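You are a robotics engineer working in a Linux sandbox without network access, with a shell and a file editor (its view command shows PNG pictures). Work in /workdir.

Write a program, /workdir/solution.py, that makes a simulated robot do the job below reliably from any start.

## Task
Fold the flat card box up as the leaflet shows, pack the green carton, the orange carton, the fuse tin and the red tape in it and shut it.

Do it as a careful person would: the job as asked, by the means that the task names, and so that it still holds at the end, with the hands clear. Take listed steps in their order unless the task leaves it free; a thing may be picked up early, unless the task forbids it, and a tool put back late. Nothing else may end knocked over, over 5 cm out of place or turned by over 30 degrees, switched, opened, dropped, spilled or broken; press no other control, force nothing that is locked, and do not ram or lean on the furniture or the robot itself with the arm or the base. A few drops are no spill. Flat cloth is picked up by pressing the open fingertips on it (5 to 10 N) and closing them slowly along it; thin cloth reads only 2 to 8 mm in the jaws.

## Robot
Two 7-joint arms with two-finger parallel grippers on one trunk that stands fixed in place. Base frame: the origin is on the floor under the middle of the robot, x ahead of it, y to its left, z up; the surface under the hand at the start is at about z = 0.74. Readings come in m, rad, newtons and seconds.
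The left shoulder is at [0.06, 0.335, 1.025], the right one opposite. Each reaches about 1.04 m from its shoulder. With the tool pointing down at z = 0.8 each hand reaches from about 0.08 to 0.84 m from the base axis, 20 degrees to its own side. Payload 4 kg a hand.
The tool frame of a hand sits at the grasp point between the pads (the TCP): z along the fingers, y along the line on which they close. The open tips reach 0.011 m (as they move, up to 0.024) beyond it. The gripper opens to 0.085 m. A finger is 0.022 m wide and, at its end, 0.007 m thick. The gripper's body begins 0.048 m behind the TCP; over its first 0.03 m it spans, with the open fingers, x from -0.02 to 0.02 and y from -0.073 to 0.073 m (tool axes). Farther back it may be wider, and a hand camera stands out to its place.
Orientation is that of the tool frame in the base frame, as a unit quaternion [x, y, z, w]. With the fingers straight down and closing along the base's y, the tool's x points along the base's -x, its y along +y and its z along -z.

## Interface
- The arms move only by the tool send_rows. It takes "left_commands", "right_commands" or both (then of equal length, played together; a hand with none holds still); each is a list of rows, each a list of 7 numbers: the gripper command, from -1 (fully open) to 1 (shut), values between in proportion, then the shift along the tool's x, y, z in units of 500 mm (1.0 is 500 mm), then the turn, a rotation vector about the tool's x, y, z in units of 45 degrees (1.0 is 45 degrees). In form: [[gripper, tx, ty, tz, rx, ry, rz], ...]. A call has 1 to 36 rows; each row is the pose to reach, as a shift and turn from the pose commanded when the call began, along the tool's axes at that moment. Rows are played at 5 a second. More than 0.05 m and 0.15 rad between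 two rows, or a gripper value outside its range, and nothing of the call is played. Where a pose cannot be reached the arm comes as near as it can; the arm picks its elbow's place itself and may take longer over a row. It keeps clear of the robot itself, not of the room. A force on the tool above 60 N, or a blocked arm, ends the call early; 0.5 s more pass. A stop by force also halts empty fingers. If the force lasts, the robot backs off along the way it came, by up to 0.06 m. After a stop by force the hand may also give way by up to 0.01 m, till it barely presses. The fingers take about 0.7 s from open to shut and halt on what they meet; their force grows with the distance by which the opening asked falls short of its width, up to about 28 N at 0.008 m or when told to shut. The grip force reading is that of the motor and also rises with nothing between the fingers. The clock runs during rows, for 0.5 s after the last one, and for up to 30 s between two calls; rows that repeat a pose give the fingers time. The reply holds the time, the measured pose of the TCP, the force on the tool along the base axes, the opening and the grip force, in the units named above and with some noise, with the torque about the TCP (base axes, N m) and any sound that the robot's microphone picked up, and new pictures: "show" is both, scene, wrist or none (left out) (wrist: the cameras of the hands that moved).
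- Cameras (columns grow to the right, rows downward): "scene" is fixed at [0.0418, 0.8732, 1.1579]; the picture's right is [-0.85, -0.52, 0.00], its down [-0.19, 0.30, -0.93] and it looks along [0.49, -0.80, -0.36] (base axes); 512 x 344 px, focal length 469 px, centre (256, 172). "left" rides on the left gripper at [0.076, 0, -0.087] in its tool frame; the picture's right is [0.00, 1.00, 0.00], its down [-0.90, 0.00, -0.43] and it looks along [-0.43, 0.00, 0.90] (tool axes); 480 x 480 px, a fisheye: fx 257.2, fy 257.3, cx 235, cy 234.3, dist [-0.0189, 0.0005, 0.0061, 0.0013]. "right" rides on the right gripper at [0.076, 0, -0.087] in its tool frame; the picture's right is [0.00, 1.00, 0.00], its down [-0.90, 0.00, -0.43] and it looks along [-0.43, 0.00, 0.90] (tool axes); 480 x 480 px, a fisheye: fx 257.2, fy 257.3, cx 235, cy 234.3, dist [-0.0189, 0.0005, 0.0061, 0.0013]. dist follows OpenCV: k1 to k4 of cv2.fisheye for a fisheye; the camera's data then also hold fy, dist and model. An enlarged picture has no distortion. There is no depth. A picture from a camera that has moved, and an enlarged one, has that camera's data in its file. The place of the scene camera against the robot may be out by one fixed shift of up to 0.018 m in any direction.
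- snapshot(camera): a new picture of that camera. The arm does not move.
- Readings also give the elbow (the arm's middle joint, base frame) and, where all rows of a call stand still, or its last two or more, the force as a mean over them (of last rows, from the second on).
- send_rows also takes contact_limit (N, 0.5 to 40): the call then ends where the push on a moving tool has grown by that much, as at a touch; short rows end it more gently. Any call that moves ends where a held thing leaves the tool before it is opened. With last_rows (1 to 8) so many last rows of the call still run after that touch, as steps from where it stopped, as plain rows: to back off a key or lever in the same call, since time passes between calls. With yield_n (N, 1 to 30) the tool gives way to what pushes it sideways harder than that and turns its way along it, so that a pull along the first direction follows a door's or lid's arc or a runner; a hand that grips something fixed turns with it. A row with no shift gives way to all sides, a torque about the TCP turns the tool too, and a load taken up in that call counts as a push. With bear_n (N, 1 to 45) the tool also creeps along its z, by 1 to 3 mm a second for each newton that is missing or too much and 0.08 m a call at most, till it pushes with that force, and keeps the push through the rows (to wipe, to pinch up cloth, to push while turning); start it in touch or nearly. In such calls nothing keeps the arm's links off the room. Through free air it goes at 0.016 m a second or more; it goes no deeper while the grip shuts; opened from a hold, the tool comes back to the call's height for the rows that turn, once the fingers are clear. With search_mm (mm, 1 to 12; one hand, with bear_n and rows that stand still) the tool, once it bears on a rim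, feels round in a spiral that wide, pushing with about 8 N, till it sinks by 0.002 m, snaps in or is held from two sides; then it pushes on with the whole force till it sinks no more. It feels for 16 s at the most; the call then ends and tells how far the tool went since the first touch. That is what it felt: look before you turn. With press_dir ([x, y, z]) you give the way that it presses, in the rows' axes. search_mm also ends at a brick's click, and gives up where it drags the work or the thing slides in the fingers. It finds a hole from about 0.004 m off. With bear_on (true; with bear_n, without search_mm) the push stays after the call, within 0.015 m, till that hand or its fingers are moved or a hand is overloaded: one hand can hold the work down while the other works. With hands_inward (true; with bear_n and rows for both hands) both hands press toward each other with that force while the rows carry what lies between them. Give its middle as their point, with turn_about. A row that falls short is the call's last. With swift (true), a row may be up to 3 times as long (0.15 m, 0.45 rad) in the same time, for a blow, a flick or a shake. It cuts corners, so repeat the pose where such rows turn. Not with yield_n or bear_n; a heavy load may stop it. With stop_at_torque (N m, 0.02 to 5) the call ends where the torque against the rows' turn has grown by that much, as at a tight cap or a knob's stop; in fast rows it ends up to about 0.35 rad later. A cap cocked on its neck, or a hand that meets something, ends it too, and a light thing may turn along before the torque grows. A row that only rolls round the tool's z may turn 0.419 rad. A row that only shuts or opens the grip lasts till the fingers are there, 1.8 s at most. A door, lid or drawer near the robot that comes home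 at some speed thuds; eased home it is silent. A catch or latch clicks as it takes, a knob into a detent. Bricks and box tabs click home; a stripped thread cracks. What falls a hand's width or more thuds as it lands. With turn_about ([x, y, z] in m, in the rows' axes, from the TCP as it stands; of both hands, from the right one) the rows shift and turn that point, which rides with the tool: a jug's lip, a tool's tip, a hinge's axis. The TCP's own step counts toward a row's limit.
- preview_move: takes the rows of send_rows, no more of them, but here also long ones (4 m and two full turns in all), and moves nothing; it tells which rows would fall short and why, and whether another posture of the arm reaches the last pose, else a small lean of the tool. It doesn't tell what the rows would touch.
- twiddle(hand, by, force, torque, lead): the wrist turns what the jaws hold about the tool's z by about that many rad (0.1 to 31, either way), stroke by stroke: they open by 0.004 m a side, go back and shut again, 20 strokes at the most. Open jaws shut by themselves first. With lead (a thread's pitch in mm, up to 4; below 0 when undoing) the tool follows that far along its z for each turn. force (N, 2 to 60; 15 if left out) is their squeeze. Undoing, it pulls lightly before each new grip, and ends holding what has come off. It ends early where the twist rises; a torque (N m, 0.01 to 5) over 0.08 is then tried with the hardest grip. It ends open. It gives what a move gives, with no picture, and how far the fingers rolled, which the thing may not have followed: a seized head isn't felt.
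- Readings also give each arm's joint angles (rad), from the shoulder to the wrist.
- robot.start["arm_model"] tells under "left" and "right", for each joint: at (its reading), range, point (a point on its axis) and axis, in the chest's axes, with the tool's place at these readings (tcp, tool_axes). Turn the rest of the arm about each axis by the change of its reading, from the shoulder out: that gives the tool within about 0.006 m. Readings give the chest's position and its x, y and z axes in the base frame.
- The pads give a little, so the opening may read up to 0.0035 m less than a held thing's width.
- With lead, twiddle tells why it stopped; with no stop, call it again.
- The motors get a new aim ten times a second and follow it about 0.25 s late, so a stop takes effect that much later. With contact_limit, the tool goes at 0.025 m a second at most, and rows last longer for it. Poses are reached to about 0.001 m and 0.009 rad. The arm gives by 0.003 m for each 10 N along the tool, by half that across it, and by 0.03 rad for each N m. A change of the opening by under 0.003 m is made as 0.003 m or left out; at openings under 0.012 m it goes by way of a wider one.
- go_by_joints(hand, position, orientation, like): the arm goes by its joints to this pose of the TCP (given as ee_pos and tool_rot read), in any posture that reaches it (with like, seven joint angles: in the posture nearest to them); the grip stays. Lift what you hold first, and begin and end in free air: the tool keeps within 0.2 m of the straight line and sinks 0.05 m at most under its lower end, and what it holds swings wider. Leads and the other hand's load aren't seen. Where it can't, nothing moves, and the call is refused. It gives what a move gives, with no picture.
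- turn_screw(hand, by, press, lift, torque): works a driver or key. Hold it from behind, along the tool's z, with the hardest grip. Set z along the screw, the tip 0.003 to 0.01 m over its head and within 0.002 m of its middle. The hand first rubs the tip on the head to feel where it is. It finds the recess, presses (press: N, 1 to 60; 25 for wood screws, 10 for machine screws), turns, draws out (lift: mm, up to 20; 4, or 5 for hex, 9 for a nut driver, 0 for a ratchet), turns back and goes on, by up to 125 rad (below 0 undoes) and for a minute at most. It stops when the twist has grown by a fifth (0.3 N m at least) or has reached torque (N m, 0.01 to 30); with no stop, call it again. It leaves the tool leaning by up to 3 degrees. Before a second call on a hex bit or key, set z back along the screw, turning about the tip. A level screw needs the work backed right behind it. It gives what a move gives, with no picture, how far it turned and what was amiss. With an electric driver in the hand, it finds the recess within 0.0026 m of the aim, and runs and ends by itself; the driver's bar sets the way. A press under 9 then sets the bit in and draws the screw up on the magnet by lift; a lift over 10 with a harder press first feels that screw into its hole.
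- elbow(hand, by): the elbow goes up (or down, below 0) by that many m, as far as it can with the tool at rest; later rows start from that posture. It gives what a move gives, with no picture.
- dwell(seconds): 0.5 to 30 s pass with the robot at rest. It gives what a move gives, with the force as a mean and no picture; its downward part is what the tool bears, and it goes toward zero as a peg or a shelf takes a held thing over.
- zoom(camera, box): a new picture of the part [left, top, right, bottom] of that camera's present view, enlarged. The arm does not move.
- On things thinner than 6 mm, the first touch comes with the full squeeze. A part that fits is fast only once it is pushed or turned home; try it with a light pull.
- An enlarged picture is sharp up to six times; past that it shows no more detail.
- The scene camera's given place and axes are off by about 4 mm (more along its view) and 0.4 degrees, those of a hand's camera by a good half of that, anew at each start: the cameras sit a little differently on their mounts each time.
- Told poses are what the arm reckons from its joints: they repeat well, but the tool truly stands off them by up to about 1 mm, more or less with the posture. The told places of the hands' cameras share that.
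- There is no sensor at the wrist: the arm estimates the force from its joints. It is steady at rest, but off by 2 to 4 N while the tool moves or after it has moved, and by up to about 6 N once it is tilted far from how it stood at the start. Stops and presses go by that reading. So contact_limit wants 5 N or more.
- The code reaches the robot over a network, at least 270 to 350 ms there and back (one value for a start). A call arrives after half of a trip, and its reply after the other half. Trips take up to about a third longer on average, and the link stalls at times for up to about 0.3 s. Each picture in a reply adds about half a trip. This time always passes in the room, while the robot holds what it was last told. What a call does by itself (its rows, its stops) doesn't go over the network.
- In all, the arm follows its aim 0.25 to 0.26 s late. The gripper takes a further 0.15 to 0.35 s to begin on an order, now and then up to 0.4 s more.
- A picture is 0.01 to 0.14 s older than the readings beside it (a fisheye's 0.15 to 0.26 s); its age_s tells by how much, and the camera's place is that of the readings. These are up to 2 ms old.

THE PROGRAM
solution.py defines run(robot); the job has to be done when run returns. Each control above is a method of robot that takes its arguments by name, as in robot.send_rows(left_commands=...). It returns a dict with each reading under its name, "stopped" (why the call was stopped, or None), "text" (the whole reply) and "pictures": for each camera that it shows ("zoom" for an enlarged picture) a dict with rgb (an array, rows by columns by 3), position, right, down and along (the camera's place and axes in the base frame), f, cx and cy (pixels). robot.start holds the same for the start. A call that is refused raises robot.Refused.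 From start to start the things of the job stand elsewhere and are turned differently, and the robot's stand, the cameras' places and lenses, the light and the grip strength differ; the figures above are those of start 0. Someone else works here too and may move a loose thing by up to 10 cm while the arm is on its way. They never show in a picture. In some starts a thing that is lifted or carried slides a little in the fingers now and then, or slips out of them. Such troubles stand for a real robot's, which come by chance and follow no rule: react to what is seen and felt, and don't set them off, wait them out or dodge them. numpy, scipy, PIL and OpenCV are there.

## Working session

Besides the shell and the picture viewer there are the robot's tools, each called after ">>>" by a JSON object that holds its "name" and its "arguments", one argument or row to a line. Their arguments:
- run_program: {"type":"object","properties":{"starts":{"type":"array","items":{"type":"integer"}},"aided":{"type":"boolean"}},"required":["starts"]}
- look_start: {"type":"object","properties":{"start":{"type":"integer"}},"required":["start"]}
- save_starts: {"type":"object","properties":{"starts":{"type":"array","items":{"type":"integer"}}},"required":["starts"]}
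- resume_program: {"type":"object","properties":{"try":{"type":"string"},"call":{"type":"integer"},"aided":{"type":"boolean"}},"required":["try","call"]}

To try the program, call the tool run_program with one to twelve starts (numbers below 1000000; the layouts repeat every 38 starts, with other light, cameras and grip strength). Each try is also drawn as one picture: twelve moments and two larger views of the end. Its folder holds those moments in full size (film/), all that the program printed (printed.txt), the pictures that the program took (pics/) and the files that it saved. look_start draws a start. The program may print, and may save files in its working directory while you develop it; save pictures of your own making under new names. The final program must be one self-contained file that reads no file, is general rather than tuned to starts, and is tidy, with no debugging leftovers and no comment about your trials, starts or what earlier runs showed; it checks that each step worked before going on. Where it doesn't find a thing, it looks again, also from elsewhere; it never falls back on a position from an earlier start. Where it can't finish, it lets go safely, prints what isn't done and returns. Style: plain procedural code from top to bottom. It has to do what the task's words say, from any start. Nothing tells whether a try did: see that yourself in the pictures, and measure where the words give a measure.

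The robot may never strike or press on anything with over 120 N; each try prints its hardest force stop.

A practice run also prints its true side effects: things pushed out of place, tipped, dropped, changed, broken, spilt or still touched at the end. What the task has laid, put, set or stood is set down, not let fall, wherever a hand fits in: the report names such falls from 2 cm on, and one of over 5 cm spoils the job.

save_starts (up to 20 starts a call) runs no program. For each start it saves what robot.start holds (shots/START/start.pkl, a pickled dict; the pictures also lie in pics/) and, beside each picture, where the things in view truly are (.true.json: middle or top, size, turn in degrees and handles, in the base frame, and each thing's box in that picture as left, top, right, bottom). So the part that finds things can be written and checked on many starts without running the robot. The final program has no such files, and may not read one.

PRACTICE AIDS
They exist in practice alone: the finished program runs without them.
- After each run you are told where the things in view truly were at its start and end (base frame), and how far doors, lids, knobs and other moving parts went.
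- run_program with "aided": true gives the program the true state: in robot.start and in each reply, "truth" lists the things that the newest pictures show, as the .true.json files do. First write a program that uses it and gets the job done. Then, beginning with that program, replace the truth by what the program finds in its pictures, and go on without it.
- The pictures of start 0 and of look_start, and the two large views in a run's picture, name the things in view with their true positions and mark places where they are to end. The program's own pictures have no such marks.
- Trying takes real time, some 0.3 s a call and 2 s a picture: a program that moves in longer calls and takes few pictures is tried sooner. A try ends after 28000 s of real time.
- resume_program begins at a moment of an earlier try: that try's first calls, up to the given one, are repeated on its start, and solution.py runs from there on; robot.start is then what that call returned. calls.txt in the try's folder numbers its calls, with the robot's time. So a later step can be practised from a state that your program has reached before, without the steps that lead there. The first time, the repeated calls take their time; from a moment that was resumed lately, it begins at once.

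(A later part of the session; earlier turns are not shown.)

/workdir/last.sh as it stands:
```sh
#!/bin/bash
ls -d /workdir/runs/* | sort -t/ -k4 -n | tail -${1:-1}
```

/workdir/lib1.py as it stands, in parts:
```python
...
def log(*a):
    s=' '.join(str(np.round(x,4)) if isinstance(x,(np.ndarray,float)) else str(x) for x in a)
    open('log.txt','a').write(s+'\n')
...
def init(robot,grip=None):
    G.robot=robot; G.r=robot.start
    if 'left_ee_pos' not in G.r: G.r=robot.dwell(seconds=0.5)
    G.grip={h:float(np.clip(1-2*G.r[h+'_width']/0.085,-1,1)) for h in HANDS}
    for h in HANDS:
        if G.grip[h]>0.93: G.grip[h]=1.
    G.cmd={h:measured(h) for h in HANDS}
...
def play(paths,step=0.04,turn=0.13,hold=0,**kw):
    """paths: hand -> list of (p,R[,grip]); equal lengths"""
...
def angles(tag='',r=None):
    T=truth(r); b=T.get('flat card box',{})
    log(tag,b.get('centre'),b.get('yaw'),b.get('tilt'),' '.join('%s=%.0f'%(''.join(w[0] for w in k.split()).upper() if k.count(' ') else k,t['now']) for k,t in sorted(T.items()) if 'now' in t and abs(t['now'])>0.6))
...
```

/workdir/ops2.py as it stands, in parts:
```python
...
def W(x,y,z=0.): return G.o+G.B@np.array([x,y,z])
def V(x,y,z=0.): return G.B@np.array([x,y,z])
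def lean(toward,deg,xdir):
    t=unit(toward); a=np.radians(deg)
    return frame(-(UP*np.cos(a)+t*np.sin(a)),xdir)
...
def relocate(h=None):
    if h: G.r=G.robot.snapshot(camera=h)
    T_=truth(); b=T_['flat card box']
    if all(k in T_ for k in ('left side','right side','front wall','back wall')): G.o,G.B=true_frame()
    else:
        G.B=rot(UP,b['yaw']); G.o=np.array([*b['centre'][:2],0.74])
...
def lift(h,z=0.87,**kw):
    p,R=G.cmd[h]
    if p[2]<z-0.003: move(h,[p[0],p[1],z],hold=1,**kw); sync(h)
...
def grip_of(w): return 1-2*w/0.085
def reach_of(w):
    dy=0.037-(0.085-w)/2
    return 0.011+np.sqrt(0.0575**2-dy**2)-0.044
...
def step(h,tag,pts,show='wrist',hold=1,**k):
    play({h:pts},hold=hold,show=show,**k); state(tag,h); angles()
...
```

```bash
cd /workdir && cat lib1.py && cat ops2.py && cat prog.py
```

```text
import numpy as np, cv2, pickle
from scipy.spatial.transform import Rotation as Rot
from PIL import Image
class S: pass
G=S()
HANDS=('left','right')
LOG=[]
def log(*a):
    s=' '.join(str(np.round(x,4)) if isinstance(x,(np.ndarray,float)) else str(x) for x in a)
    open('log.txt','a').write(s+'\n')
def measured(h): return np.array(G.r[h+'_ee_pos']), Rot.from_quat(G.r[h+'_tool_rot']).as_matrix()
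def init(robot,grip=None):
    G.robot=robot; G.r=robot.start
    if 'left_ee_pos' not in G.r: G.r=robot.dwell(seconds=0.5)
    G.grip={h:float(np.clip(1-2*G.r[h+'_width']/0.085,-1,1)) for h in HANDS}
    for h in HANDS:
        if G.grip[h]>0.93: G.grip[h]=1.
    G.cmd={h:measured(h) for h in HANDS}
def unit(v): v=np.array(v,float); return v/np.linalg.norm(v)
def frame(z,x):
    z=unit(z); x=np.array(x,float); x=unit(x-z*(x@z))
    return np.column_stack([x,np.cross(z,x),z])
def rot(axis,deg): return Rot.from_rotvec(unit(axis)*np.radians(deg)).as_matrix()
def between(a,b,t):
    return a[0]+(b[0]-a[0])*t, a[1]@Rot.from_rotvec(Rot.from_matrix(a[1].T@b[1]).as_rotvec()*t).as_matrix()
def play(paths,step=0.04,turn=0.13,hold=0,**kw):
    """paths: hand -> list of (p,R[,grip]); equal lengths"""
    hs=list(paths); n=len(paths[hs[0]])
    seq={h:[] for h in hs}; cur={h:G.cmd[h] for h in hs}; g={h:G.grip[h] for h in hs}
    for i in range(n):
        m=1
        for h in hs:
            w=paths[h][i]
            m=max(m,np.ceil(np.linalg.norm(w[0]-cur[h][0])/step-1e-6),np.ceil(Rot.from_matrix(cur[h][1].T@w[1]).magnitude()/turn-1e-6))
        for h in hs:
            w=paths[h][i]; w=(np.array(w[0],float),)+tuple(w[1:])
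            if len(w)>2: g[h]=w[2]
            seq[h]+=[(*between(cur[h],w,k/m),g[h]) for k in range(1,int(m)+1)]; cur[h]=w[:2]
    for h in hs: seq[h]+=[seq[h][-1]]*hold
    N=len(seq[hs[0]]); show=kw.pop('show',None)
    for i in range(0,N,36):
        args={}
        for h in hs:
            p0,R0=G.cmd[h]
            args[h+'_commands']=[[float(v) for v in (gg,*(R0.T@(p-p0)/0.5),*(Rot.from_matrix(R0.T@R).as_rotvec()/(np.pi/4)))] for p,R,gg in seq[h][i:i+36]]
        if show and i+36>=N: args['show']=show
        G.r=G.robot.send_rows(**args,**kw)
        for h in hs:
            w=seq[h][min(i+36,N)-1]; G.cmd[h]=w[:2]; G.grip[h]=w[2]
        if G.r['stopped'] or 'bear_n' in kw:
            for h in hs: G.cmd[h]=measured(h)
        extra=[l for l in G.r['text'].split('\n') if not l.startswith(('left_','right_','chest','clock')) and 'joints allow' not in l and 'stops so far' not in l and 'stopped in row' not in l]
        if extra: log('   >',' | '.join(extra)[:400])
        if 'out of reach' in G.r['text'] or 'leant' in G.r['text']: raise Stop('reach')
        if G.r['stopped']: log('   stopped',G.r['stopped'][:75]); break
    return G.r
def move(h,p,R=None,g=None,**kw):
    R=G.cmd[h][1] if R is None else R
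    return play({h:[(np.array(p,float),R,G.grip[h] if g is None else g)]},**kw)
def state(tag,h):
    p,R=measured(h)
    log(tag,h,'t=%.1f'%G.r['clock'],'p',p,'err mm',np.round((p-G.cmd[h][0])*1e3,1),'deg %.1f'%np.degrees(Rot.from_matrix(R.T@G.cmd[h][1]).magnitude()),'F',G.r[h+'_ft_force'],'w',G.r[h+'_width'])
def truth(r=None): return {t['name'].replace('flat card box ',''):t for t in (r or G.r).get('truth',[])}
def angles(tag='',r=None):
    T=truth(r); b=T.get('flat card box',{})
    log(tag,b.get('centre'),b.get('yaw'),b.get('tilt'),' '.join('%s=%.0f'%(''.join(w[0] for w in k.split()).upper() if k.count(' ') else k,t['now']) for k,t in sorted(T.items()) if 'now' in t and abs(t['now'])>0.6))
def project(c,P):
    P=np.asarray(P,float)-c['position']
    x,y,z=P@c['right'],P@c['down'],P@c['along']
    if c.get('model')=='fisheye':
        r=np.hypot(x,y)+1e-12; t=np.arctan2(r,z); k=c['dist']
        td=t*(1+k[0]*t**2+k[1]*t**4+k[2]*t**6+k[3]*t**8)
        return np.stack([c['cx']+c['f']*td*x/r,c['cy']+c['fy']*td*y/r],-1)
    return np.stack([c['cx']+c['f']*x/z,c['cy']+c.get('fy',c['f'])*y/z],-1)
def zoom_at(cam,c,P,half):
    u,v=project(c,P); H,W=c['rgb'].shape[:2]; hv=half*H/W
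    u=np.clip(u,half,W-half); v=np.clip(v,hv,H-hv)
    return G.robot.zoom(camera=cam,box=[int(u-half),int(v-hv),int(u+half),int(v+hv)])
def true_frame(r=None):
    T=truth(r)
    piv=[np.array(T[k]['pivot']) for k in ('left side','right side','front wall','back wall')]
    ex=unit(piv[1]-piv[0]); e2=unit(piv[3]-piv[2]); ex=unit(ex+np.array([e2[1],-e2[0],0])); ex[2]=0
    o=np.mean(piv,0); o[2]=0.74
    return o,np.column_stack([ex,[-ex[1],ex[0],0],[0,0,1]])
UP=np.array([0,0,1.])
TIP=0.024; T=0.0027
def W(x,y,z=0.): return G.o+G.B@np.array([x,y,z])
def V(x,y,z=0.): return G.B@np.array([x,y,z])
def lean(toward,deg,xdir):
    t=unit(toward); a=np.radians(deg)
    return frame(-(UP*np.cos(a)+t*np.sin(a)),xdir)
def tip(p,R,g=1.): return np.array(p)-R[:,2]*TIP,R,g
def relocate(h=None):
    if h: G.r=G.robot.snapshot(camera=h)
    T_=truth(); b=T_['flat card box']
    if all(k in T_ for k in ('left side','right side','front wall','back wall')): G.o,G.B=true_frame()
    else:
        G.B=rot(UP,b['yaw']); G.o=np.array([*b['centre'][:2],0.74])
def sync(h):
    p,R=measured(h); c=G.cmd[h]
    if np.linalg.norm(p-c[0])>0.0015 or Rot.from_matrix(R.T@c[1]).magnitude()>0.015: G.cmd[h]=p,R
def lift(h,z=0.87,**kw):
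    p,R=G.cmd[h]
    if p[2]<z-0.003: move(h,[p[0],p[1],z],hold=1,**kw); sync(h)
def azim(R): return (np.degrees(np.arctan2(R[1,0],R[0,0]))-135)%360+135
def travel(goals,z=0.87):
    """hand->(p,R,g): up, across (turning the allowed way round), stays up"""
    for h in goals: lift(h,z)
    paths={}
    for h,(p,R,g) in goals.items():
        p0,R0=G.cmd[h]; d=azim(R)-azim(R0); p1=np.array([p[0],p[1],max(p[2],z)])
        paths[h]=[(p0+(p1-p0)*t,rot(UP,d*t)@between((p0,R0),(p1,rot(UP,-d)@R),t)[1],g) for t in (1/3,2/3,1)]
    play(paths,turn=0.14)
SHOULDER={'left':np.array([0.06,0.335,1.025]),'right':np.array([0.06,-0.335,1.025])}
def stretch(h,pose): return np.linalg.norm(pose[0]-pose[1][:,2]*0.31-SHOULDER[h])
def force(h): return np.array(G.r[h+'_ft_force'])
def grip_of(w): return 1-2*w/0.085
def reach_of(w):
    dy=0.037-(0.085-w)/2
    return 0.011+np.sqrt(0.0575**2-dy**2)-0.044
def hold(h,p,R,n=25,side=np.zeros(3)):
    travel({h:tip(p,R)})
    play({h:[tip(p+UP*0.006,R)]})
    move(h,G.cmd[h][0],hold=7,bear_n=n,bear_on=True,press_dir=list(R.T@-UP))
    f=force(h)-side; f[2]=0
    move(h,G.cmd[h][0]+f*0.0006,hold=3,bear_n=n,bear_on=True,press_dir=list(R.T@-UP)); state('hold',h)
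def drag(o1,yaw1):
    yaw0=np.degrees(np.arctan2(G.B[1,0],G.B[0,0])); o0=G.o.copy(); d=yaw1-yaw0
    side={'left':1,'right':-1}
    def at(h,t,z):
        R=lean([-0.5,side[h],0],12,rot(UP,{'left':400,'right':290}[h])@[1,0,0])
        return tip(o0+(o1-o0)*t+rot(UP,d*(t-0.5))@np.array([0,0.13*side[h],z]),R)
    travel({h:at(h,0,0.01) for h in HANDS})
    play({h:[at(h,0,T+0.005)] for h in HANDS})
    play({h:[at(h,0,T+0.005)]*6+[at(h,t,T+0.005) for t in np.linspace(0,1,17)[1:]] for h in HANDS},hold=2,bear_n=12)
    for h in HANDS: state('drag',h)
    play({h:[(G.cmd[h][0]+UP*0.11,G.cmd[h][1])] for h in HANDS},hold=1,show='wrist')
    for h in HANDS: sync(h)
    angles('dragged'); relocate()
def pry(h,H,u,L,xdir,top=55,N=14):
    R=lean(u,5,xdir); s=np.sign(R[:,1]@u)
    edge=np.array([0,0.0425*s,0.011])
    at=lambda d,z: (H+u*d+UP*z-R@edge,R,-1.)
    travel({h:at(L+0.009,0.1)})
    play({h:[at(L+0.009,0.006)]},hold=1)
    play({h:[at(L+0.009,-0.005)]},step=0.002,contact_limit=6)
    p,Rm=measured(h); z0=(p+Rm@edge-H)[2]-0.0005
    play({h:[at(L-0.007,z0)]},hold=3,step=0.003); state('push',h)
    p,Rm=measured(h); e=(p+Rm@edge-H)@u; f=force(h)@u
    off=np.clip((e-L+0.007)*N/max(f,1),N/2200,N/1150)
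    log('z0',z0,'edge',e,'f',f,'off',off)
    r=e-off
    play({h:[at(r,z0)]+[at(r*np.cos(a),z0+(r+off*0.55)*np.sin(a)) for a in np.radians(np.linspace(0,top,10)[1:])]},hold=1,step=0.004,show='wrist'); state('pried',h); angles()
    a=np.radians(top)
    play({h:[at((L+0.004)*np.cos(a),z0+(L+0.002)*np.sin(a)),at(L+0.012,L*0.9)]},step=0.006,show='wrist'); angles('set')
def overfold(h,H,u,L,xdir,a0=18,top=155,tilt=20,d=0.011,press=24):
    while stretch(h,tip(H+u*(L+0.02),lean(u,tilt,xdir)))>0.705: tilt-=1
    log('tilt',tilt)
    R=lean(u,tilt,xdir); back=R[:,1]*np.sign(R[:,1]@u)
    def at(c): return tip(c+back*0.0065,R)
    def on(a):
        a=np.radians(a); e=u*np.cos(a)+UP*np.sin(a); n=u*np.sin(a)-UP*np.cos(a)
        c=H+UP*T/2+n*T/2+e*L+(R[:,2]*d if a<np.radians(90-tilt) else -e*d)
        c=c+n*max(0,-(back@n)*0.013)
        c[2]=max(c[2],H[2]+0.005)
        return at(c)
    c0=H+u*(L+0.012)
    play({h:[at(c0+UP*0.04),at(c0+UP*0.005)]},hold=1)
    play({h:[on(a) for a in np.linspace(a0,top,18)]},step=0.01)
    move(h,G.cmd[h][0],hold=20,bear_n=press,press_dir=list(R.T@-UP),show='wrist'); state('over',h); angles()
    G.cmd[h]=(G.cmd[h][0]-UP*press*0.0004,G.cmd[h][1])
    play({h:[on(a) for a in np.linspace(top,80,6)]+[at(H+u*0.02+UP*0.07)]},step=0.015,hold=1,show='wrist'); sync(h); angles('set')
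def ear(h,sx,sy,R,top=155,r=0.036,z=0.016):
    C=W(sx*0.0965,sy*0.0785,z)
    def on(a):
        a=np.radians(a); e=V(-sx*np.sin(a),sy*np.cos(a)); n=V(sx*np.cos(a),sy*np.sin(a))
        return C+e*r+n*(abs(n@R[:,0])*0.011+abs(n@R[:,1])*0.010+T/2)
    s=on(-70)
    travel({h:tip(s,R)},0.85)
    play({h:[tip(s,R)]})
    play({h:[tip(on(a),R) for a in np.linspace(-70,top,20)]},step=0.012,hold=1,show='wrist'); state('ear',h); angles()
    play({h:[tip(on(a),R) for a in np.linspace(top,70,6)]+[tip(on(70)+UP*0.06,R)]},step=0.02,show='wrist'); angles('set')
def chain(th,rho,r=0.044):
    dirn=lambda a: np.array([-np.cos(np.radians(a)),np.sin(np.radians(a))])
    return np.array([0,T/2])+dirn(th)*0.045+dirn(th+max(rho-20,0))*0.006+dirn(th+rho)*r+dirn(th+rho-90)*T/2
def step(h,tag,pts,show='wrist',hold=1,**k):
    play({h:pts},hold=hold,show=show,**k); state(tag,h); angles()
def crease_front(h,x0=0.):
    X,Y=V(1,0),V(0,1)
    def lead(y,z,tilt=20):
        R=lean(-Y,tilt,X); fwd=R[:,1]*np.sign(R[:,1]@Y)
        return tip(W(x0,y-0.0815,z)-fwd*0.0065,R)
    down=np.array([np.sin(np.radians(20)),-np.cos(np.radians(20))])*0.009
    play({h:[lead(-0.11,0.05),lead(-0.11,0.006)]},hold=1)
    pts=[chain(8*t,15+70*t)+down for t in np.linspace(0,1,8)]
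    step(h,'lift',[lead(y,max(z,0.006)) for y,z in pts],step=0.01)
    step(h,'deep',[lead(*chain(4,88,0.029))],step=0.005)
    step(h,'mid',[lead(*chain(4+44*t,88+14*t,0.029),20-10*t) for t in np.linspace(0,1,7)],step=0.008)
    step(h,'roll',[lead(*chain(48-10*t,102+33*t,0.029),10-5*t) for t in np.linspace(0,1,5)],step=0.008)
    step(h,'back',[lead(*chain(38,110,0.029),10),lead(*chain(25,70,0.033),20),lead(-0.075,0.06)],step=0.012)
def lock_front(h,x0=0.):
    X,Y=V(1,0),V(0,1)
    def jaws(y,z,tilt,w):
        R=lean(-Y,tilt,X); fwd=R[:,1]*np.sign(R[:,1]@Y)
        return W(x0,y-0.0815,z)+fwd*w/2-R[:,2]*reach_of(w),R,grip_of(w)
    lift(h,0.86)
    play({h:[jaws(-0.075,0.10,25,0.085),jaws(-0.065,0.008,25,0.085)]},hold=1)
    pts=[jaws(-0.036*np.cos(a),max(0.008,0.036*np.sin(a)),25+25*a/1.57,0.085) for a in np.radians(np.linspace(10,90,9))]
    step(h,'up',pts,step=0.008,show='both')
    step(h,'d2',[jaws(0,0.036,50,w) for w in np.linspace(0.085,0.045,7)])
    step(h,'d3',[jaws(0,0.036,50-30*t,0.045-0.012*t) for t in np.linspace(0,1,7)])
    step(h,'d4',[jaws(0,0.036-0.008*t,20-15*t,0.033-0.007*t) for t in np.linspace(0,1,6)],show='both')
    step(h,'d5',[jaws(0,0.028-0.012*t,5-5*t,0.026-0.012*t) for t in np.linspace(0,1,6)])
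    p=jaws(-0.001,0.014,0,0.0087)
    step(h,'d6',[p[:2]+(1.,)]*5)
    p=jaws(-0.001,0.006,0,0.0087)
    step(h,'d7',[p[:2]+(1.,)],step=0.003)
    play({h:[p[:2]+(grip_of(0.03),)]},hold=4)
    lift(h,0.86,show='both'); angles('set')

class Stop(Exception): pass
def need(name,lo):
    t=truth().get(name)
    if t and t['now']<lo: raise Stop(name)
def yaw_now(): return np.degrees(np.arctan2(G.B[1,0],G.B[0,0]))
def place(goal):
    for i in range(6):
        yaw=yaw_now()
        if abs(yaw)<4 and np.linalg.norm(G.o-goal)<0.012: return
        n=int(np.ceil(abs(yaw)/65))
        drag(goal if n<=1 else np.array([min(G.o[0],0.52),0.13,0.74]),yaw-yaw/max(n,1))
def holder(o,x,y,side=np.zeros(3),park=None):
    s={'left':1,'right':-1}[o]; h=HANDS[o=='left']; Y=V(0,1)
    R=lean(s*Y,25,s*Y)
    goals={o:tip(W(x,y,0.1),R)}
    if park: goals[h]=park
    travel(goals)
    hold(o,W(x,y,T),R,side=side)
def job(robot):
    sc=robot.start['pictures']['scene']
    relocate()
    place(np.array([0.52,0.11,0.74]))
    X,Y=V(1,0),V(0,1)
    for sx in (-1,1):
        holder('right',-sx*0.02,-0.02,side=-sx*X*3,park=tip(W(sx*0.12,0.1,0.12),lean(Y,5,Y)))
        nm=('left','right')[sx>0]+' side'
        pry('left',W(sx*0.0965,0.025),sx*X,0.045,Y,top=55); need(nm,8)
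        relocate()
        overfold('left',W(sx*0.0965,0.025),sx*X,0.045,Y,tilt=10); need(nm,70)
        relocate()
    holder('right',0,-0.03,park=tip(W(0.12,0.1,0.12),lean(Y,5,Y)))
    for sx in (1,-1): ear('left',sx,1,lean(Y,5,Y))
    relocate()
    holder('left',0,0.025,side=Y*2,park=tip(W(0.0,-0.13,0.12),lean(-Y,5,-Y)))
    for sx in (1,-1): ear('right',sx,-1,lean(-Y,5,-Y))
    relocate()
    pry('right',W(0,-0.1295),-Y,0.0483,X,top=55,N=13)
    relocate()
    crease_front('right')
    relocate()
    lock_front('right')
    zoom_at('scene',sc,W(0,0,0.02),100)
def run(robot):
    init(robot)
    try: job(robot)
    except Stop as e: log('STOP',e)
```

```bash
cd /workdir; ls runs; tail -30 runs/024_start8/calls.txt; ls runs/024_start8/pics | tail -20; tail -30 runs/024_start8/log.txt
```

```text
003_start0
004_start0
005_start0
006_start8
007_start8
008_start8
009_start8
010_start8
011_start8
012_start8
013_start8
014_start8
015_start8
016_start8
017_start8
018_start8
019_start8
020_start8
021_start8
022_start8
023_start8
024_start8
85 214.9 s send_rows
86 217.1 s send_rows
87 218.4 s send_rows
88 223.4 s send_rows
89 226.4 s send_rows
90 227.9 s send_rows
91 231.1 s send_rows
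92 232.8 s send_rows
93 234.9 s send_rows
94 237.6 s send_rows
95 242.5 s send_rows
96 245.2 s send_rows
97 247.4 s send_rows
98 251.3 s send_rows
99 253.1 s send_rows
100 257.0 s send_rows
101 259.2 s send_rows
102 262.3 s send_rows
103 263.7 s send_rows
104 265.8 s send_rows
105 269.3 s send_rows
106 272.1 s send_rows
107 274.7 s send_rows
108 277.1 s send_rows
109 280.2 s send_rows
110 282.5 s send_rows
111 284.3 s send_rows
112 287.6 s send_rows
113 289.2 s send_rows
114 289.9 s zoom
139_right.json
139_right.png
140_right.json
140_right.png
141_right.json
141_right.png
141_scene.json
141_scene.png
142_right.json
142_right.png
143_right.json
143_right.png
144_right.json
144_right.png
146_right.json
146_right.png
146_scene.json
146_scene.png
147_zoom.json
147_zoom.png
push right t=237.6 p [ 0.4899 -0.0286  0.7543] err mm [ 0.2 -5.4 -0. ] deg 0.6 F [-0.7, -9.2, 4.0] w 0.0855
z0 -0.0003 edge 0.0468 f 9.2167 off 0.0077
pried right t=242.5 p [ 0.4924 -0.0112  0.7907] err mm [ 0.4 -6.8  0.9] deg 1.0 F [-1.0, -11.8, 6.0] w 0.0855
 [0.508, 0.105, 0.741] -8.0 0 IW=16 LBE=80 LFE=80 LS=85 RBE=80 RFE=81 RS=83 WT=34
set [0.508, 0.105, 0.741] -8.0 0 IW=2 LBE=80 LFE=80 LS=85 RBE=80 RFE=81 RS=83 WT=12
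lift right t=251.3 p [ 0.4898 -0.033   0.8093] err mm [ 0.7 -1.2  0.1] deg 0.4 F [-1.5, -2.9, 2.1] w 0.0
 [0.508, 0.105, 0.741] -8.0 0 FW=9 IW=16 LBE=80 LFE=80 LS=85 RBE=80 RFE=81 RS=83 WT=73
deep right t=253.1 p [ 0.4893 -0.0378  0.7996] err mm [ 0.8 -1.2  0. ] deg 0.4 F [1.2, -3.0, 2.4] w 0.0
 [0.508, 0.105, 0.741] -8.0 0 FW=5 IW=13 LBE=80 LFE=80 LS=85 RBE=80 RFE=81 RS=83 WT=74
mid right t=257.0 p [0.4955 0.0113 0.818 ] err mm [ 0.4 -0.7  0.4] deg 0.3 F [-0.2, -1.6, 1.6] w 0.0
 [0.508, 0.105, 0.741] -8.0 0 FW=17 IW=11 LBE=80 LFE=80 LS=85 RBE=80 RFE=81 RS=83 WT=102
roll right t=259.2 p [0.496  0.0149 0.8016] err mm [0.6 0.6 1.6] deg 0.5 F [0.9, -0.8, 2.4] w 0.0
 [0.508, 0.105, 0.741] -8.0 0 FW=6 IW=12 LBE=80 LFE=85 LS=85 RBE=80 RFE=85 RS=83 WT=125
back right t=262.3 p [ 0.4849 -0.0642  0.8198] err mm [ 0.2  0.1 -0.5] deg 0.5 F [0.3, 1.2, 0.0] w 0.0
 [0.508, 0.105, 0.741] -8.0 0 FW=7 IW=5 LBE=80 LFE=80 LS=85 RBE=80 RFE=81 RS=83 WT=65
up right t=269.3 p [0.5005 0.0409 0.8157] err mm [ 0.9 -2.   0.1] deg 0.5 F [0.2, -5.5, -0.6] w 0.0853
 [0.509, 0.108, 0.741] -7.0 0 FW=82 IW=5 LBE=80 LFE=88 LS=84 RBE=80 RFE=89 RS=82 WT=64
d2 right t=272.1 p [0.4978 0.0211 0.8079] err mm [ 1.1 -0.8  0.6] deg 0.2 F [0.5, -3.3, 0.2] w 0.0461
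 [0.509, 0.108, 0.741] -7.0 0 FW=84 IW=5 LBE=80 LFE=89 LS=84 RBE=80 RFE=90 RS=82 WT=61
d3 right t=274.7 p [0.4984 0.031  0.8042] err mm [ 0.3 -0.7  0.5] deg 0.3 F [-1.6, -3.2, 1.9] w 0.0323
 [0.509, 0.108, 0.741] -7.0 0 FW=87 IW=7 LBE=80 LFE=93 LS=88 RBE=80 RFE=93 RS=88 WT=86
d4 right t=277.1 p [0.4992 0.0358 0.7998] err mm [0.7 0.8 6.7] deg 0.7 F [-3.9, -3.3, 10.5] w 0.0265
 [0.509, 0.108, 0.741] -8.0 0 FW=90 IW=17 LBE=80 LS=90 RBE=80 RS=90 WT=98
d5 right t=280.2 p [0.499  0.0334 0.7925] err mm [ 1.   2.2 12. ] deg 0.7 F [-5.2, -3.4, 18.8] w 0.0168
 [0.509, 0.108, 0.741] -8.0 0 FW=90 IW=57 LBE=80 LS=90 RBE=80 RS=90 WT=98
d6 right t=282.5 p [0.4989 0.0329 0.7924] err mm [ 1.4  5.3 13.9] deg 1.0 F [-4.6, -0.6, 20.3] w 0.0164
 [0.509, 0.108, 0.741] -8.0 0 FW=90 IW=58 LBE=80 LS=90 RBE=80 RS=90 WT=98
d7 right t=284.3 p [0.4991 0.0327 0.7925] err mm [ 1.6  5.1 22. ] deg 1.1 F [-8.1, -3.9, 33.8] w 0.0164
 [0.509, 0.108, 0.741] -8.0 0 FW=90 IW=59 LBE=80 LS=90 RBE=80 RS=90 WT=98
set [0.509, 0.107, 0.741] -8.0 0 FW=52 IW=32 LBE=80 LFE=88 LS=90 RBE=80 RFE=87 RS=90 WT=66
```

```bash
cd /workdir && cat mont.py && python3 mont.py m.png 3 runs/024_start8/pics/{140_right,141_right,142_right,143_right,144_right,147_zoom}.png
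```

```text
import sys,glob
from PIL import Image,ImageDraw
out=sys.argv[1]; cols=int(sys.argv[2]); fs=sys.argv[3:]
ims=[Image.open(f).convert('RGB') for f in fs]
w=max(i.width for i in ims);h=max(i.height for i in ims)
M=Image.new('RGB',(w*cols,h*((len(ims)+cols-1)//cols)))
for k,(i,f) in enumerate(zip(ims,fs)):
    ImageDraw.Draw(i).text((2,2),f.split('/')[-1],fill=(255,255,0))
    M.paste(i,((k%cols)*w,(k//cols)*h))
M.save(out)
```

View /workdir/m.png

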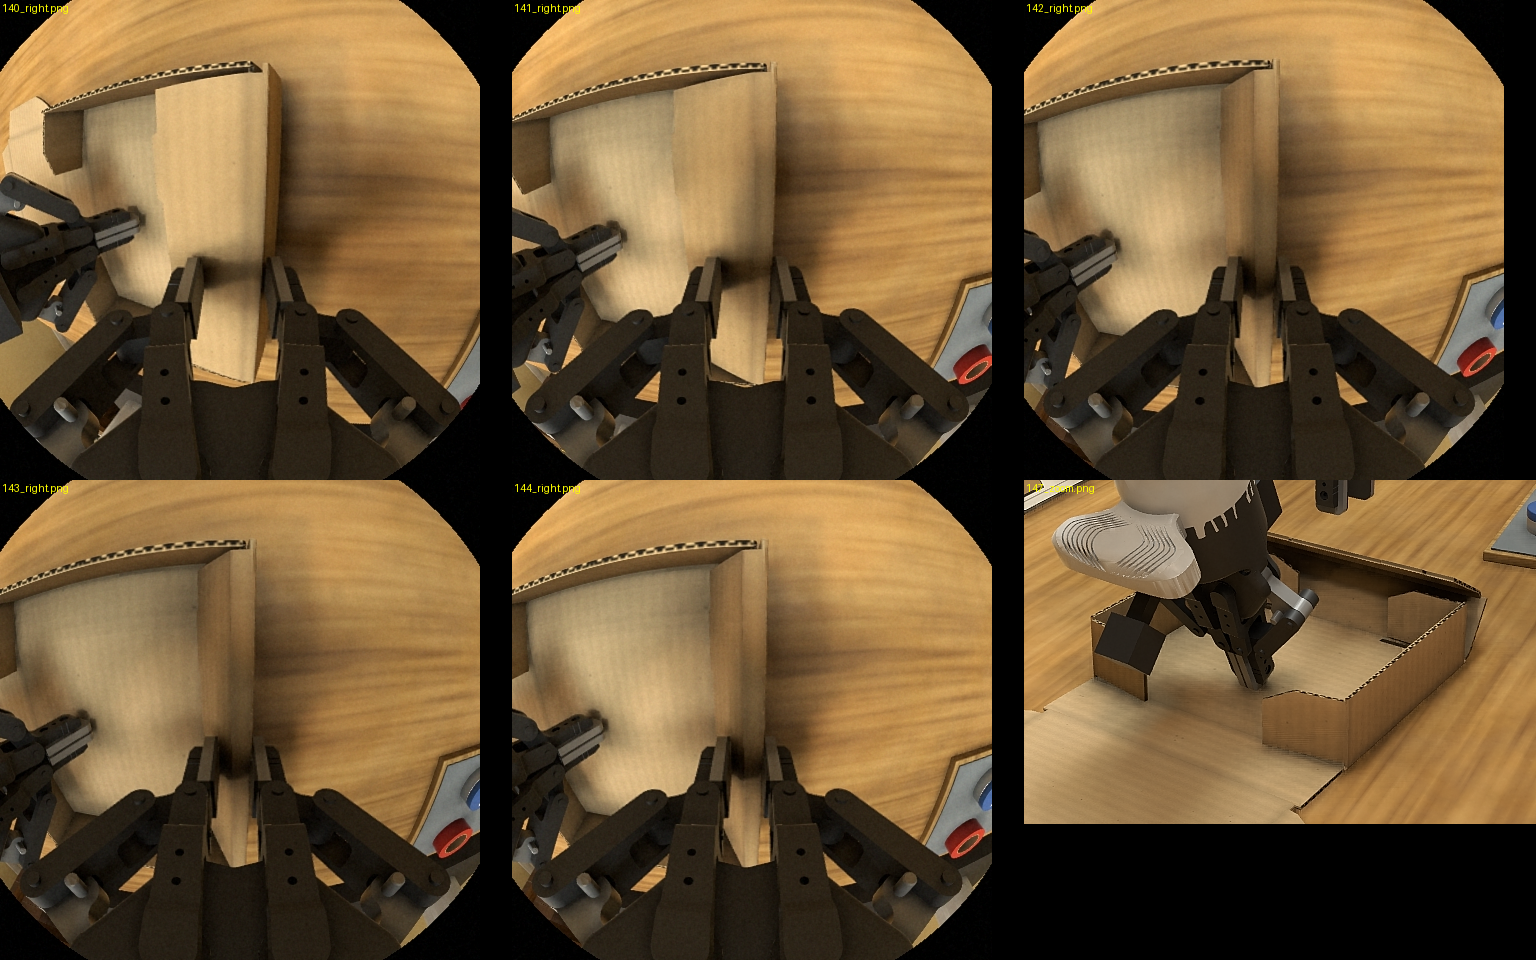

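```bash
cd /workdir && cat >> ops2.py <<'EOF'
def jaws_at(x0,y,z,tilt,w):
    X,Y=V(1,0),V(0,1)
    R=lean(-Y,tilt,X); fwd=R[:,1]*np.sign(R[:,1]@Y)
    return W(x0,y-0.0815,z)+fwd*w/2-R[:,2]*reach_of(w),R,grip_of(w)
def roll_in(h,x0=0.,r=0.035):
    def at(phi,lift=0.):
        a=np.radians(phi); y=0.006+r*np.sin(a)+T/2*np.cos(a)+T/2; z=0.0463-r*np.cos(a)+T/2*np.sin(a)+lift
        zo=min(0.036,z)
        return jaws_at(x0,-T/2,zo,np.degrees(np.arctan2(z-zo,y)),np.hypot(y,z-zo))
    step(h,'d2',[jaws_at(x0,0,0.036,50,w) for w in np.linspace(0.085,0.044,5)]+[jaws_at(x0,0,0.036,50,0.044)]*2)
    step(h,'d3',[at(p) for p in np.linspace(125,90,6)])
    step(h,'d4',[at(p) for p in np.linspace(90,55,8)])
    step(h,'d5',[at(p) for p in np.linspace(55,25,8)])
    step(h,'d6',[jaws_at(x0,-T/2,0.015,0,w) for w in np.linspace(0.022,0.0087,6)])
    p=jaws_at(x0,-T/2,0.015,0,0.0087)
    step(h,'d7',[p[:2]+(1.,)]*4)
    p=jaws_at(x0,-T/2,0.002,0,0.0087)
    step(h,'d8',[p[:2]+(1.,)],step=0.003)
    p=jaws_at(x0,-T/2,0.012,0,0.0087)
    play({h:[p[:2]+(grip_of(0.03),)]},hold=4)
    lift(h,0.86,show='both'); angles('set')
EOF
cat > p_exp.py <<'EOF'
def run(robot):
    init(robot); relocate('right')
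    try: roll_in('right')
    except Stop as e: log('STOP',e)
EOF
cat lib1.py ops2.py prog.py p_exp.py > solution.py
```

```text
(no output)
```

>>> {"name": "resume_program", "arguments": {
  "try": "024_start8",
  "call": 105,
  "aided": true
}}

```text
start 8: the program ran to its end; ended at 292 s after 10 calls; force stops 0; side effects: spares is still touched; picture: runs/025_start8/film.png
truly, at the start (base frame, m): flat card box middle [0.524, 0.063, 0.741], turned -93.0 degrees; green carton middle [0.407, -0.323, 0.765], turned -88.0 degrees; flat card box inside top [0.525, 0.063, 0.743], turned -93.0 degrees; orange carton middle [0.323, -0.325, 0.763], turned -88.0 degrees; fuse tin middle [0.404, -0.206, 0.761], turned -178.0 degrees; red tape middle [0.32, -0.208, 0.76], turned -178.0 degrees; flat card box inner wall middle [0.368, 0.07, 0.741], turned to 0.0 degrees (shut 90.0, open 0.0); flat card box wall top middle [0.393, 0.069, 0.741], turned to -0.0 degrees (shut 90.0, open 0.0); flat card box front wall middle [0.419, 0.068, 0.741], turned to -0.0 degrees (shut 90.0, open 0.0); flat card box right front ear middle [0.411, -0.051, 0.741], turned to -0.0 degrees (shut 90.0, open 0.0); small goods board middle [0.363, -0.262, 0.745], turned -178.0 degrees; flat card box left front ear middle [0.422, 0.187, 0.741], turned to -0.0 degrees (shut 90.0, open 0.0); flat card box right side middle [0.518, -0.056, 0.741], turned to 0.0 degrees (shut 90.0, open 0.0); flat card box left side middle [0.529, 0.182, 0.741], turned to 0.0 degrees (shut 90.0, open 0.0); flat card box back wall middle [0.628, 0.058, 0.741], turned to -0.0 degrees (shut 90.0, open 0.0); flat card box right back ear middle [0.622, -0.06, 0.741], turned to 0.0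 degrees (shut 90.0, open 0.0)
truly, at the end (base frame, m): flat card box middle [0.509, 0.107, 0.741], turned -7.0 degrees; green carton middle [0.407, -0.323, 0.765], turned -88.0 degrees; flat card box inside top [0.509, 0.109, 0.743], turned -7.0 degrees; orange carton middle [0.323, -0.325, 0.763], turned -88.0 degrees; fuse tin middle [0.404, -0.206, 0.761], turned -178.0 degrees; red tape middle [0.32, -0.208, 0.76], turned -178.0 degrees; flat card box inner wall middle [0.498, 0.021, 0.794], turned to 34.1 degrees (shut 90.0, open 0.0); flat card box back wall middle [0.523, 0.211, 0.742], turned to 0.0 degrees (shut 90.0, open 0.0); flat card box right back ear middle [0.591, 0.18, 0.764], turned to 79.5 degrees (shut 90.0, open 0.0); flat card box left back ear middle [0.449, 0.198, 0.764], turned to 80.2 degrees (shut 90.0, open 0.0); flat card box wall top middle [0.495, 0.0, 0.78], turned to 65.5 degrees (shut 90.0, open 0.0); flat card box right side middle [0.605, 0.095, 0.764], turned to 90.1 degrees (shut 90.0, open 0.0); flat card box front wall middle [0.497, 0.013, 0.759], turned to 51.9 degrees (shut 90.0, open 0.0); flat card box left side middle [0.414, 0.12, 0.764], turned to 90.8 degrees (shut 90.0, open 0.0); flat card box left front ear middle [0.432, 0.038, 0.764], turned to 87.9 degrees (shut 90.0, open 0.0); flat card box right front ear middle [0.566, 0.02, 0.764], turned to 87.4 degrees (shut 90.0, open 0.0)
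truly, parts that move: flat card box inner wall turns from 90 (shut) to 0 (open) degrees: 0 at the start, 0 to 62.4 on the way, 34.1 at the end; flat card box wall top turns from 90 (shut) to 0 (open) degrees: -0 at the start, -0.1 to 124.9 on the way, 65.5 at the end; flat card box front wall turns from 90 (shut) to 0 (open) degrees: -0 at the start, -0 to 90.9 on the way, 51.9 at the end; flat card box right front ear turns from 90 (shut) to 0 (open) degrees: -0 at the start, -74.8 to 153.5 on the way, 87.4 at the end; flat card box left front ear turns from 90 (shut) to 0 (open) degrees: -0 at the start, -78.3 to 152.3 on the way, 87.9 at the end; flat card box right side turns from 90 (shut) to 0 (open) degrees: 0 at the start, 0 to 159.8 on the way, 90.1 at the end; flat card box left side turns from 90 (shut) to 0 (open) degrees: 0 at the start, 0 to 160.7 on the way, 90.8 at the end; flat card box back wall turns from 90 (shut) to 0 (open) degrees: -0 at the start, -0 to -0 on the way, 0 at the end
```

```bash
cd /workdir && cat $(./last.sh)/log.txt
```

```text
d2 right t=272.6 p [0.4982 0.0246 0.807 ] err mm [ 0.3  0.4 -0. ] deg 0.4 F [0.8, -3.1, -1.1] w 0.0452
 [0.509, 0.108, 0.741] -7.0 0 FW=91 IW=5 LBE=80 LFE=98 LS=84 RBE=80 RFE=99 RS=83 WT=61
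d3 right t=275.2 p [0.4992 0.0418 0.8032] err mm [-0.9  1.   0.1] deg 0.6 F [-0.7, -3.1, 1.1] w 0.0444
 [0.509, 0.108, 0.741] -7.0 0 FW=91 IW=7 LBE=80 LFE=98 LS=88 RBE=80 RFE=98 RS=88 WT=82
d4 right t=278.1 p [0.5005 0.0442 0.7947] err mm [-0.   0.3  4.3] deg 0.5 F [-3.4, -5.0, 8.1] w 0.0377
 [0.509, 0.108, 0.741] -7.0 0 FW=91 IW=16 LBE=80 LFE=94 LS=91 RBE=80 RFE=94 RS=91 WT=98
d5 right t=281.0 p [0.5004 0.0374 0.7863] err mm [0.8 0.2 7. ] deg 0.6 F [-2.9, -5.5, 12.2] w 0.0248
 [0.509, 0.108, 0.741] -7.0 0 FW=91 IW=46 LBE=80 LFE=92 LS=91 RBE=80 RFE=92 RS=91 WT=99
d6 right t=283.9 p [0.4999 0.0337 0.7839] err mm [1.2 3.8 4.4] deg 1.1 F [-0.6, -0.7, 5.9] w 0.0196
 [0.509, 0.108, 0.741] -7.0 0 FW=89 IW=61 LBE=80 LFE=90 LS=91 RBE=80 RFE=90 RS=91 WT=97
d7 right t=285.9 p [0.4999 0.0336 0.7839] err mm [1.2 3.7 4.4] deg 1.2 F [-0.2, -1.0, 6.1] w 0.0192
 [0.509, 0.108, 0.741] -7.0 0 FW=89 IW=62 LBE=80 LFE=90 LS=91 RBE=80 RFE=90 RS=91 WT=97
d8 right t=288.1 p [0.4999 0.0336 0.7839] err mm [ 1.2  3.7 17.4] deg 1.2 F [-6.2, -6.4, 27.2] w 0.0192
 [0.509, 0.108, 0.741] -7.0 0 FW=89 IW=62 LBE=80 LFE=90 LS=91 RBE=80 RFE=90 RS=91 WT=96
set [0.509, 0.107, 0.741] -7.0 0 FW=52 IW=34 LBE=80 LFE=88 LS=91 RBE=80 RFE=87 RS=90 WT=66
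```

```bash
cd /workdir && cat >> ops2.py <<'EOF'
def pad_at(x0,z,tilt,w,g=None):
    """outer pad against the front wall (its tip, or the wall's top edge), tips at height z"""
    y=-T/2-max(0,(0.047-z)*np.tan(np.radians(-tilt)))
    p=jaws_at(x0,y,z,tilt,w)
    return p if g is None else p[:2]+(g,)
def roll_in(h,x0=0.,r=0.036):
    def at(phi,sink=0.):
        a=np.radians(phi); y=0.006+r*np.sin(a)+T/2*np.cos(a)+T/2; z=0.0463-r*np.cos(a)+T/2*np.sin(a)
        zo=min(0.036,z)
        return jaws_at(x0,-T/2,zo-sink,np.degrees(np.arctan2(z-zo,y)),np.hypot(y,z-zo))
    play({h:[jaws_at(x0,0,0.036,50,w) for w in np.linspace(0.085,0.044,5)]+[jaws_at(x0,0,0.036,50,0.044)]*2})
    play({h:[at(p) for p in np.linspace(125,90,6)]})
    step(h,'d4',[at(p,0.005*(90-p)/35) for p in np.linspace(90,55,8)])
    step(h,'d5',[pad_at(x0,0.022-0.014*t,-7*t,0.038-0.008*t) for t in np.linspace(0,1,8)])
    step(h,'d6',[pad_at(x0,0.014,-7,0.027,1.)]*4)
    for t,w in ((-3,0.018),(1,0.012),(4,0.01),(0,0.009),(-6,0.011),(-14,0.015)):
        step(h,'tilt%d'%t,[pad_at(x0,0.014,t,w,1.)],turn=0.03)
    p=pad_at(x0,0.014,0,0.009)
    play({h:[p[:2]+(grip_of(0.03),)]},hold=4)
    lift(h,0.86,show='both'); angles('set')
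EOF
cat lib1.py ops2.py prog.py p_exp.py > solution.py
```

```text
(no output)
```

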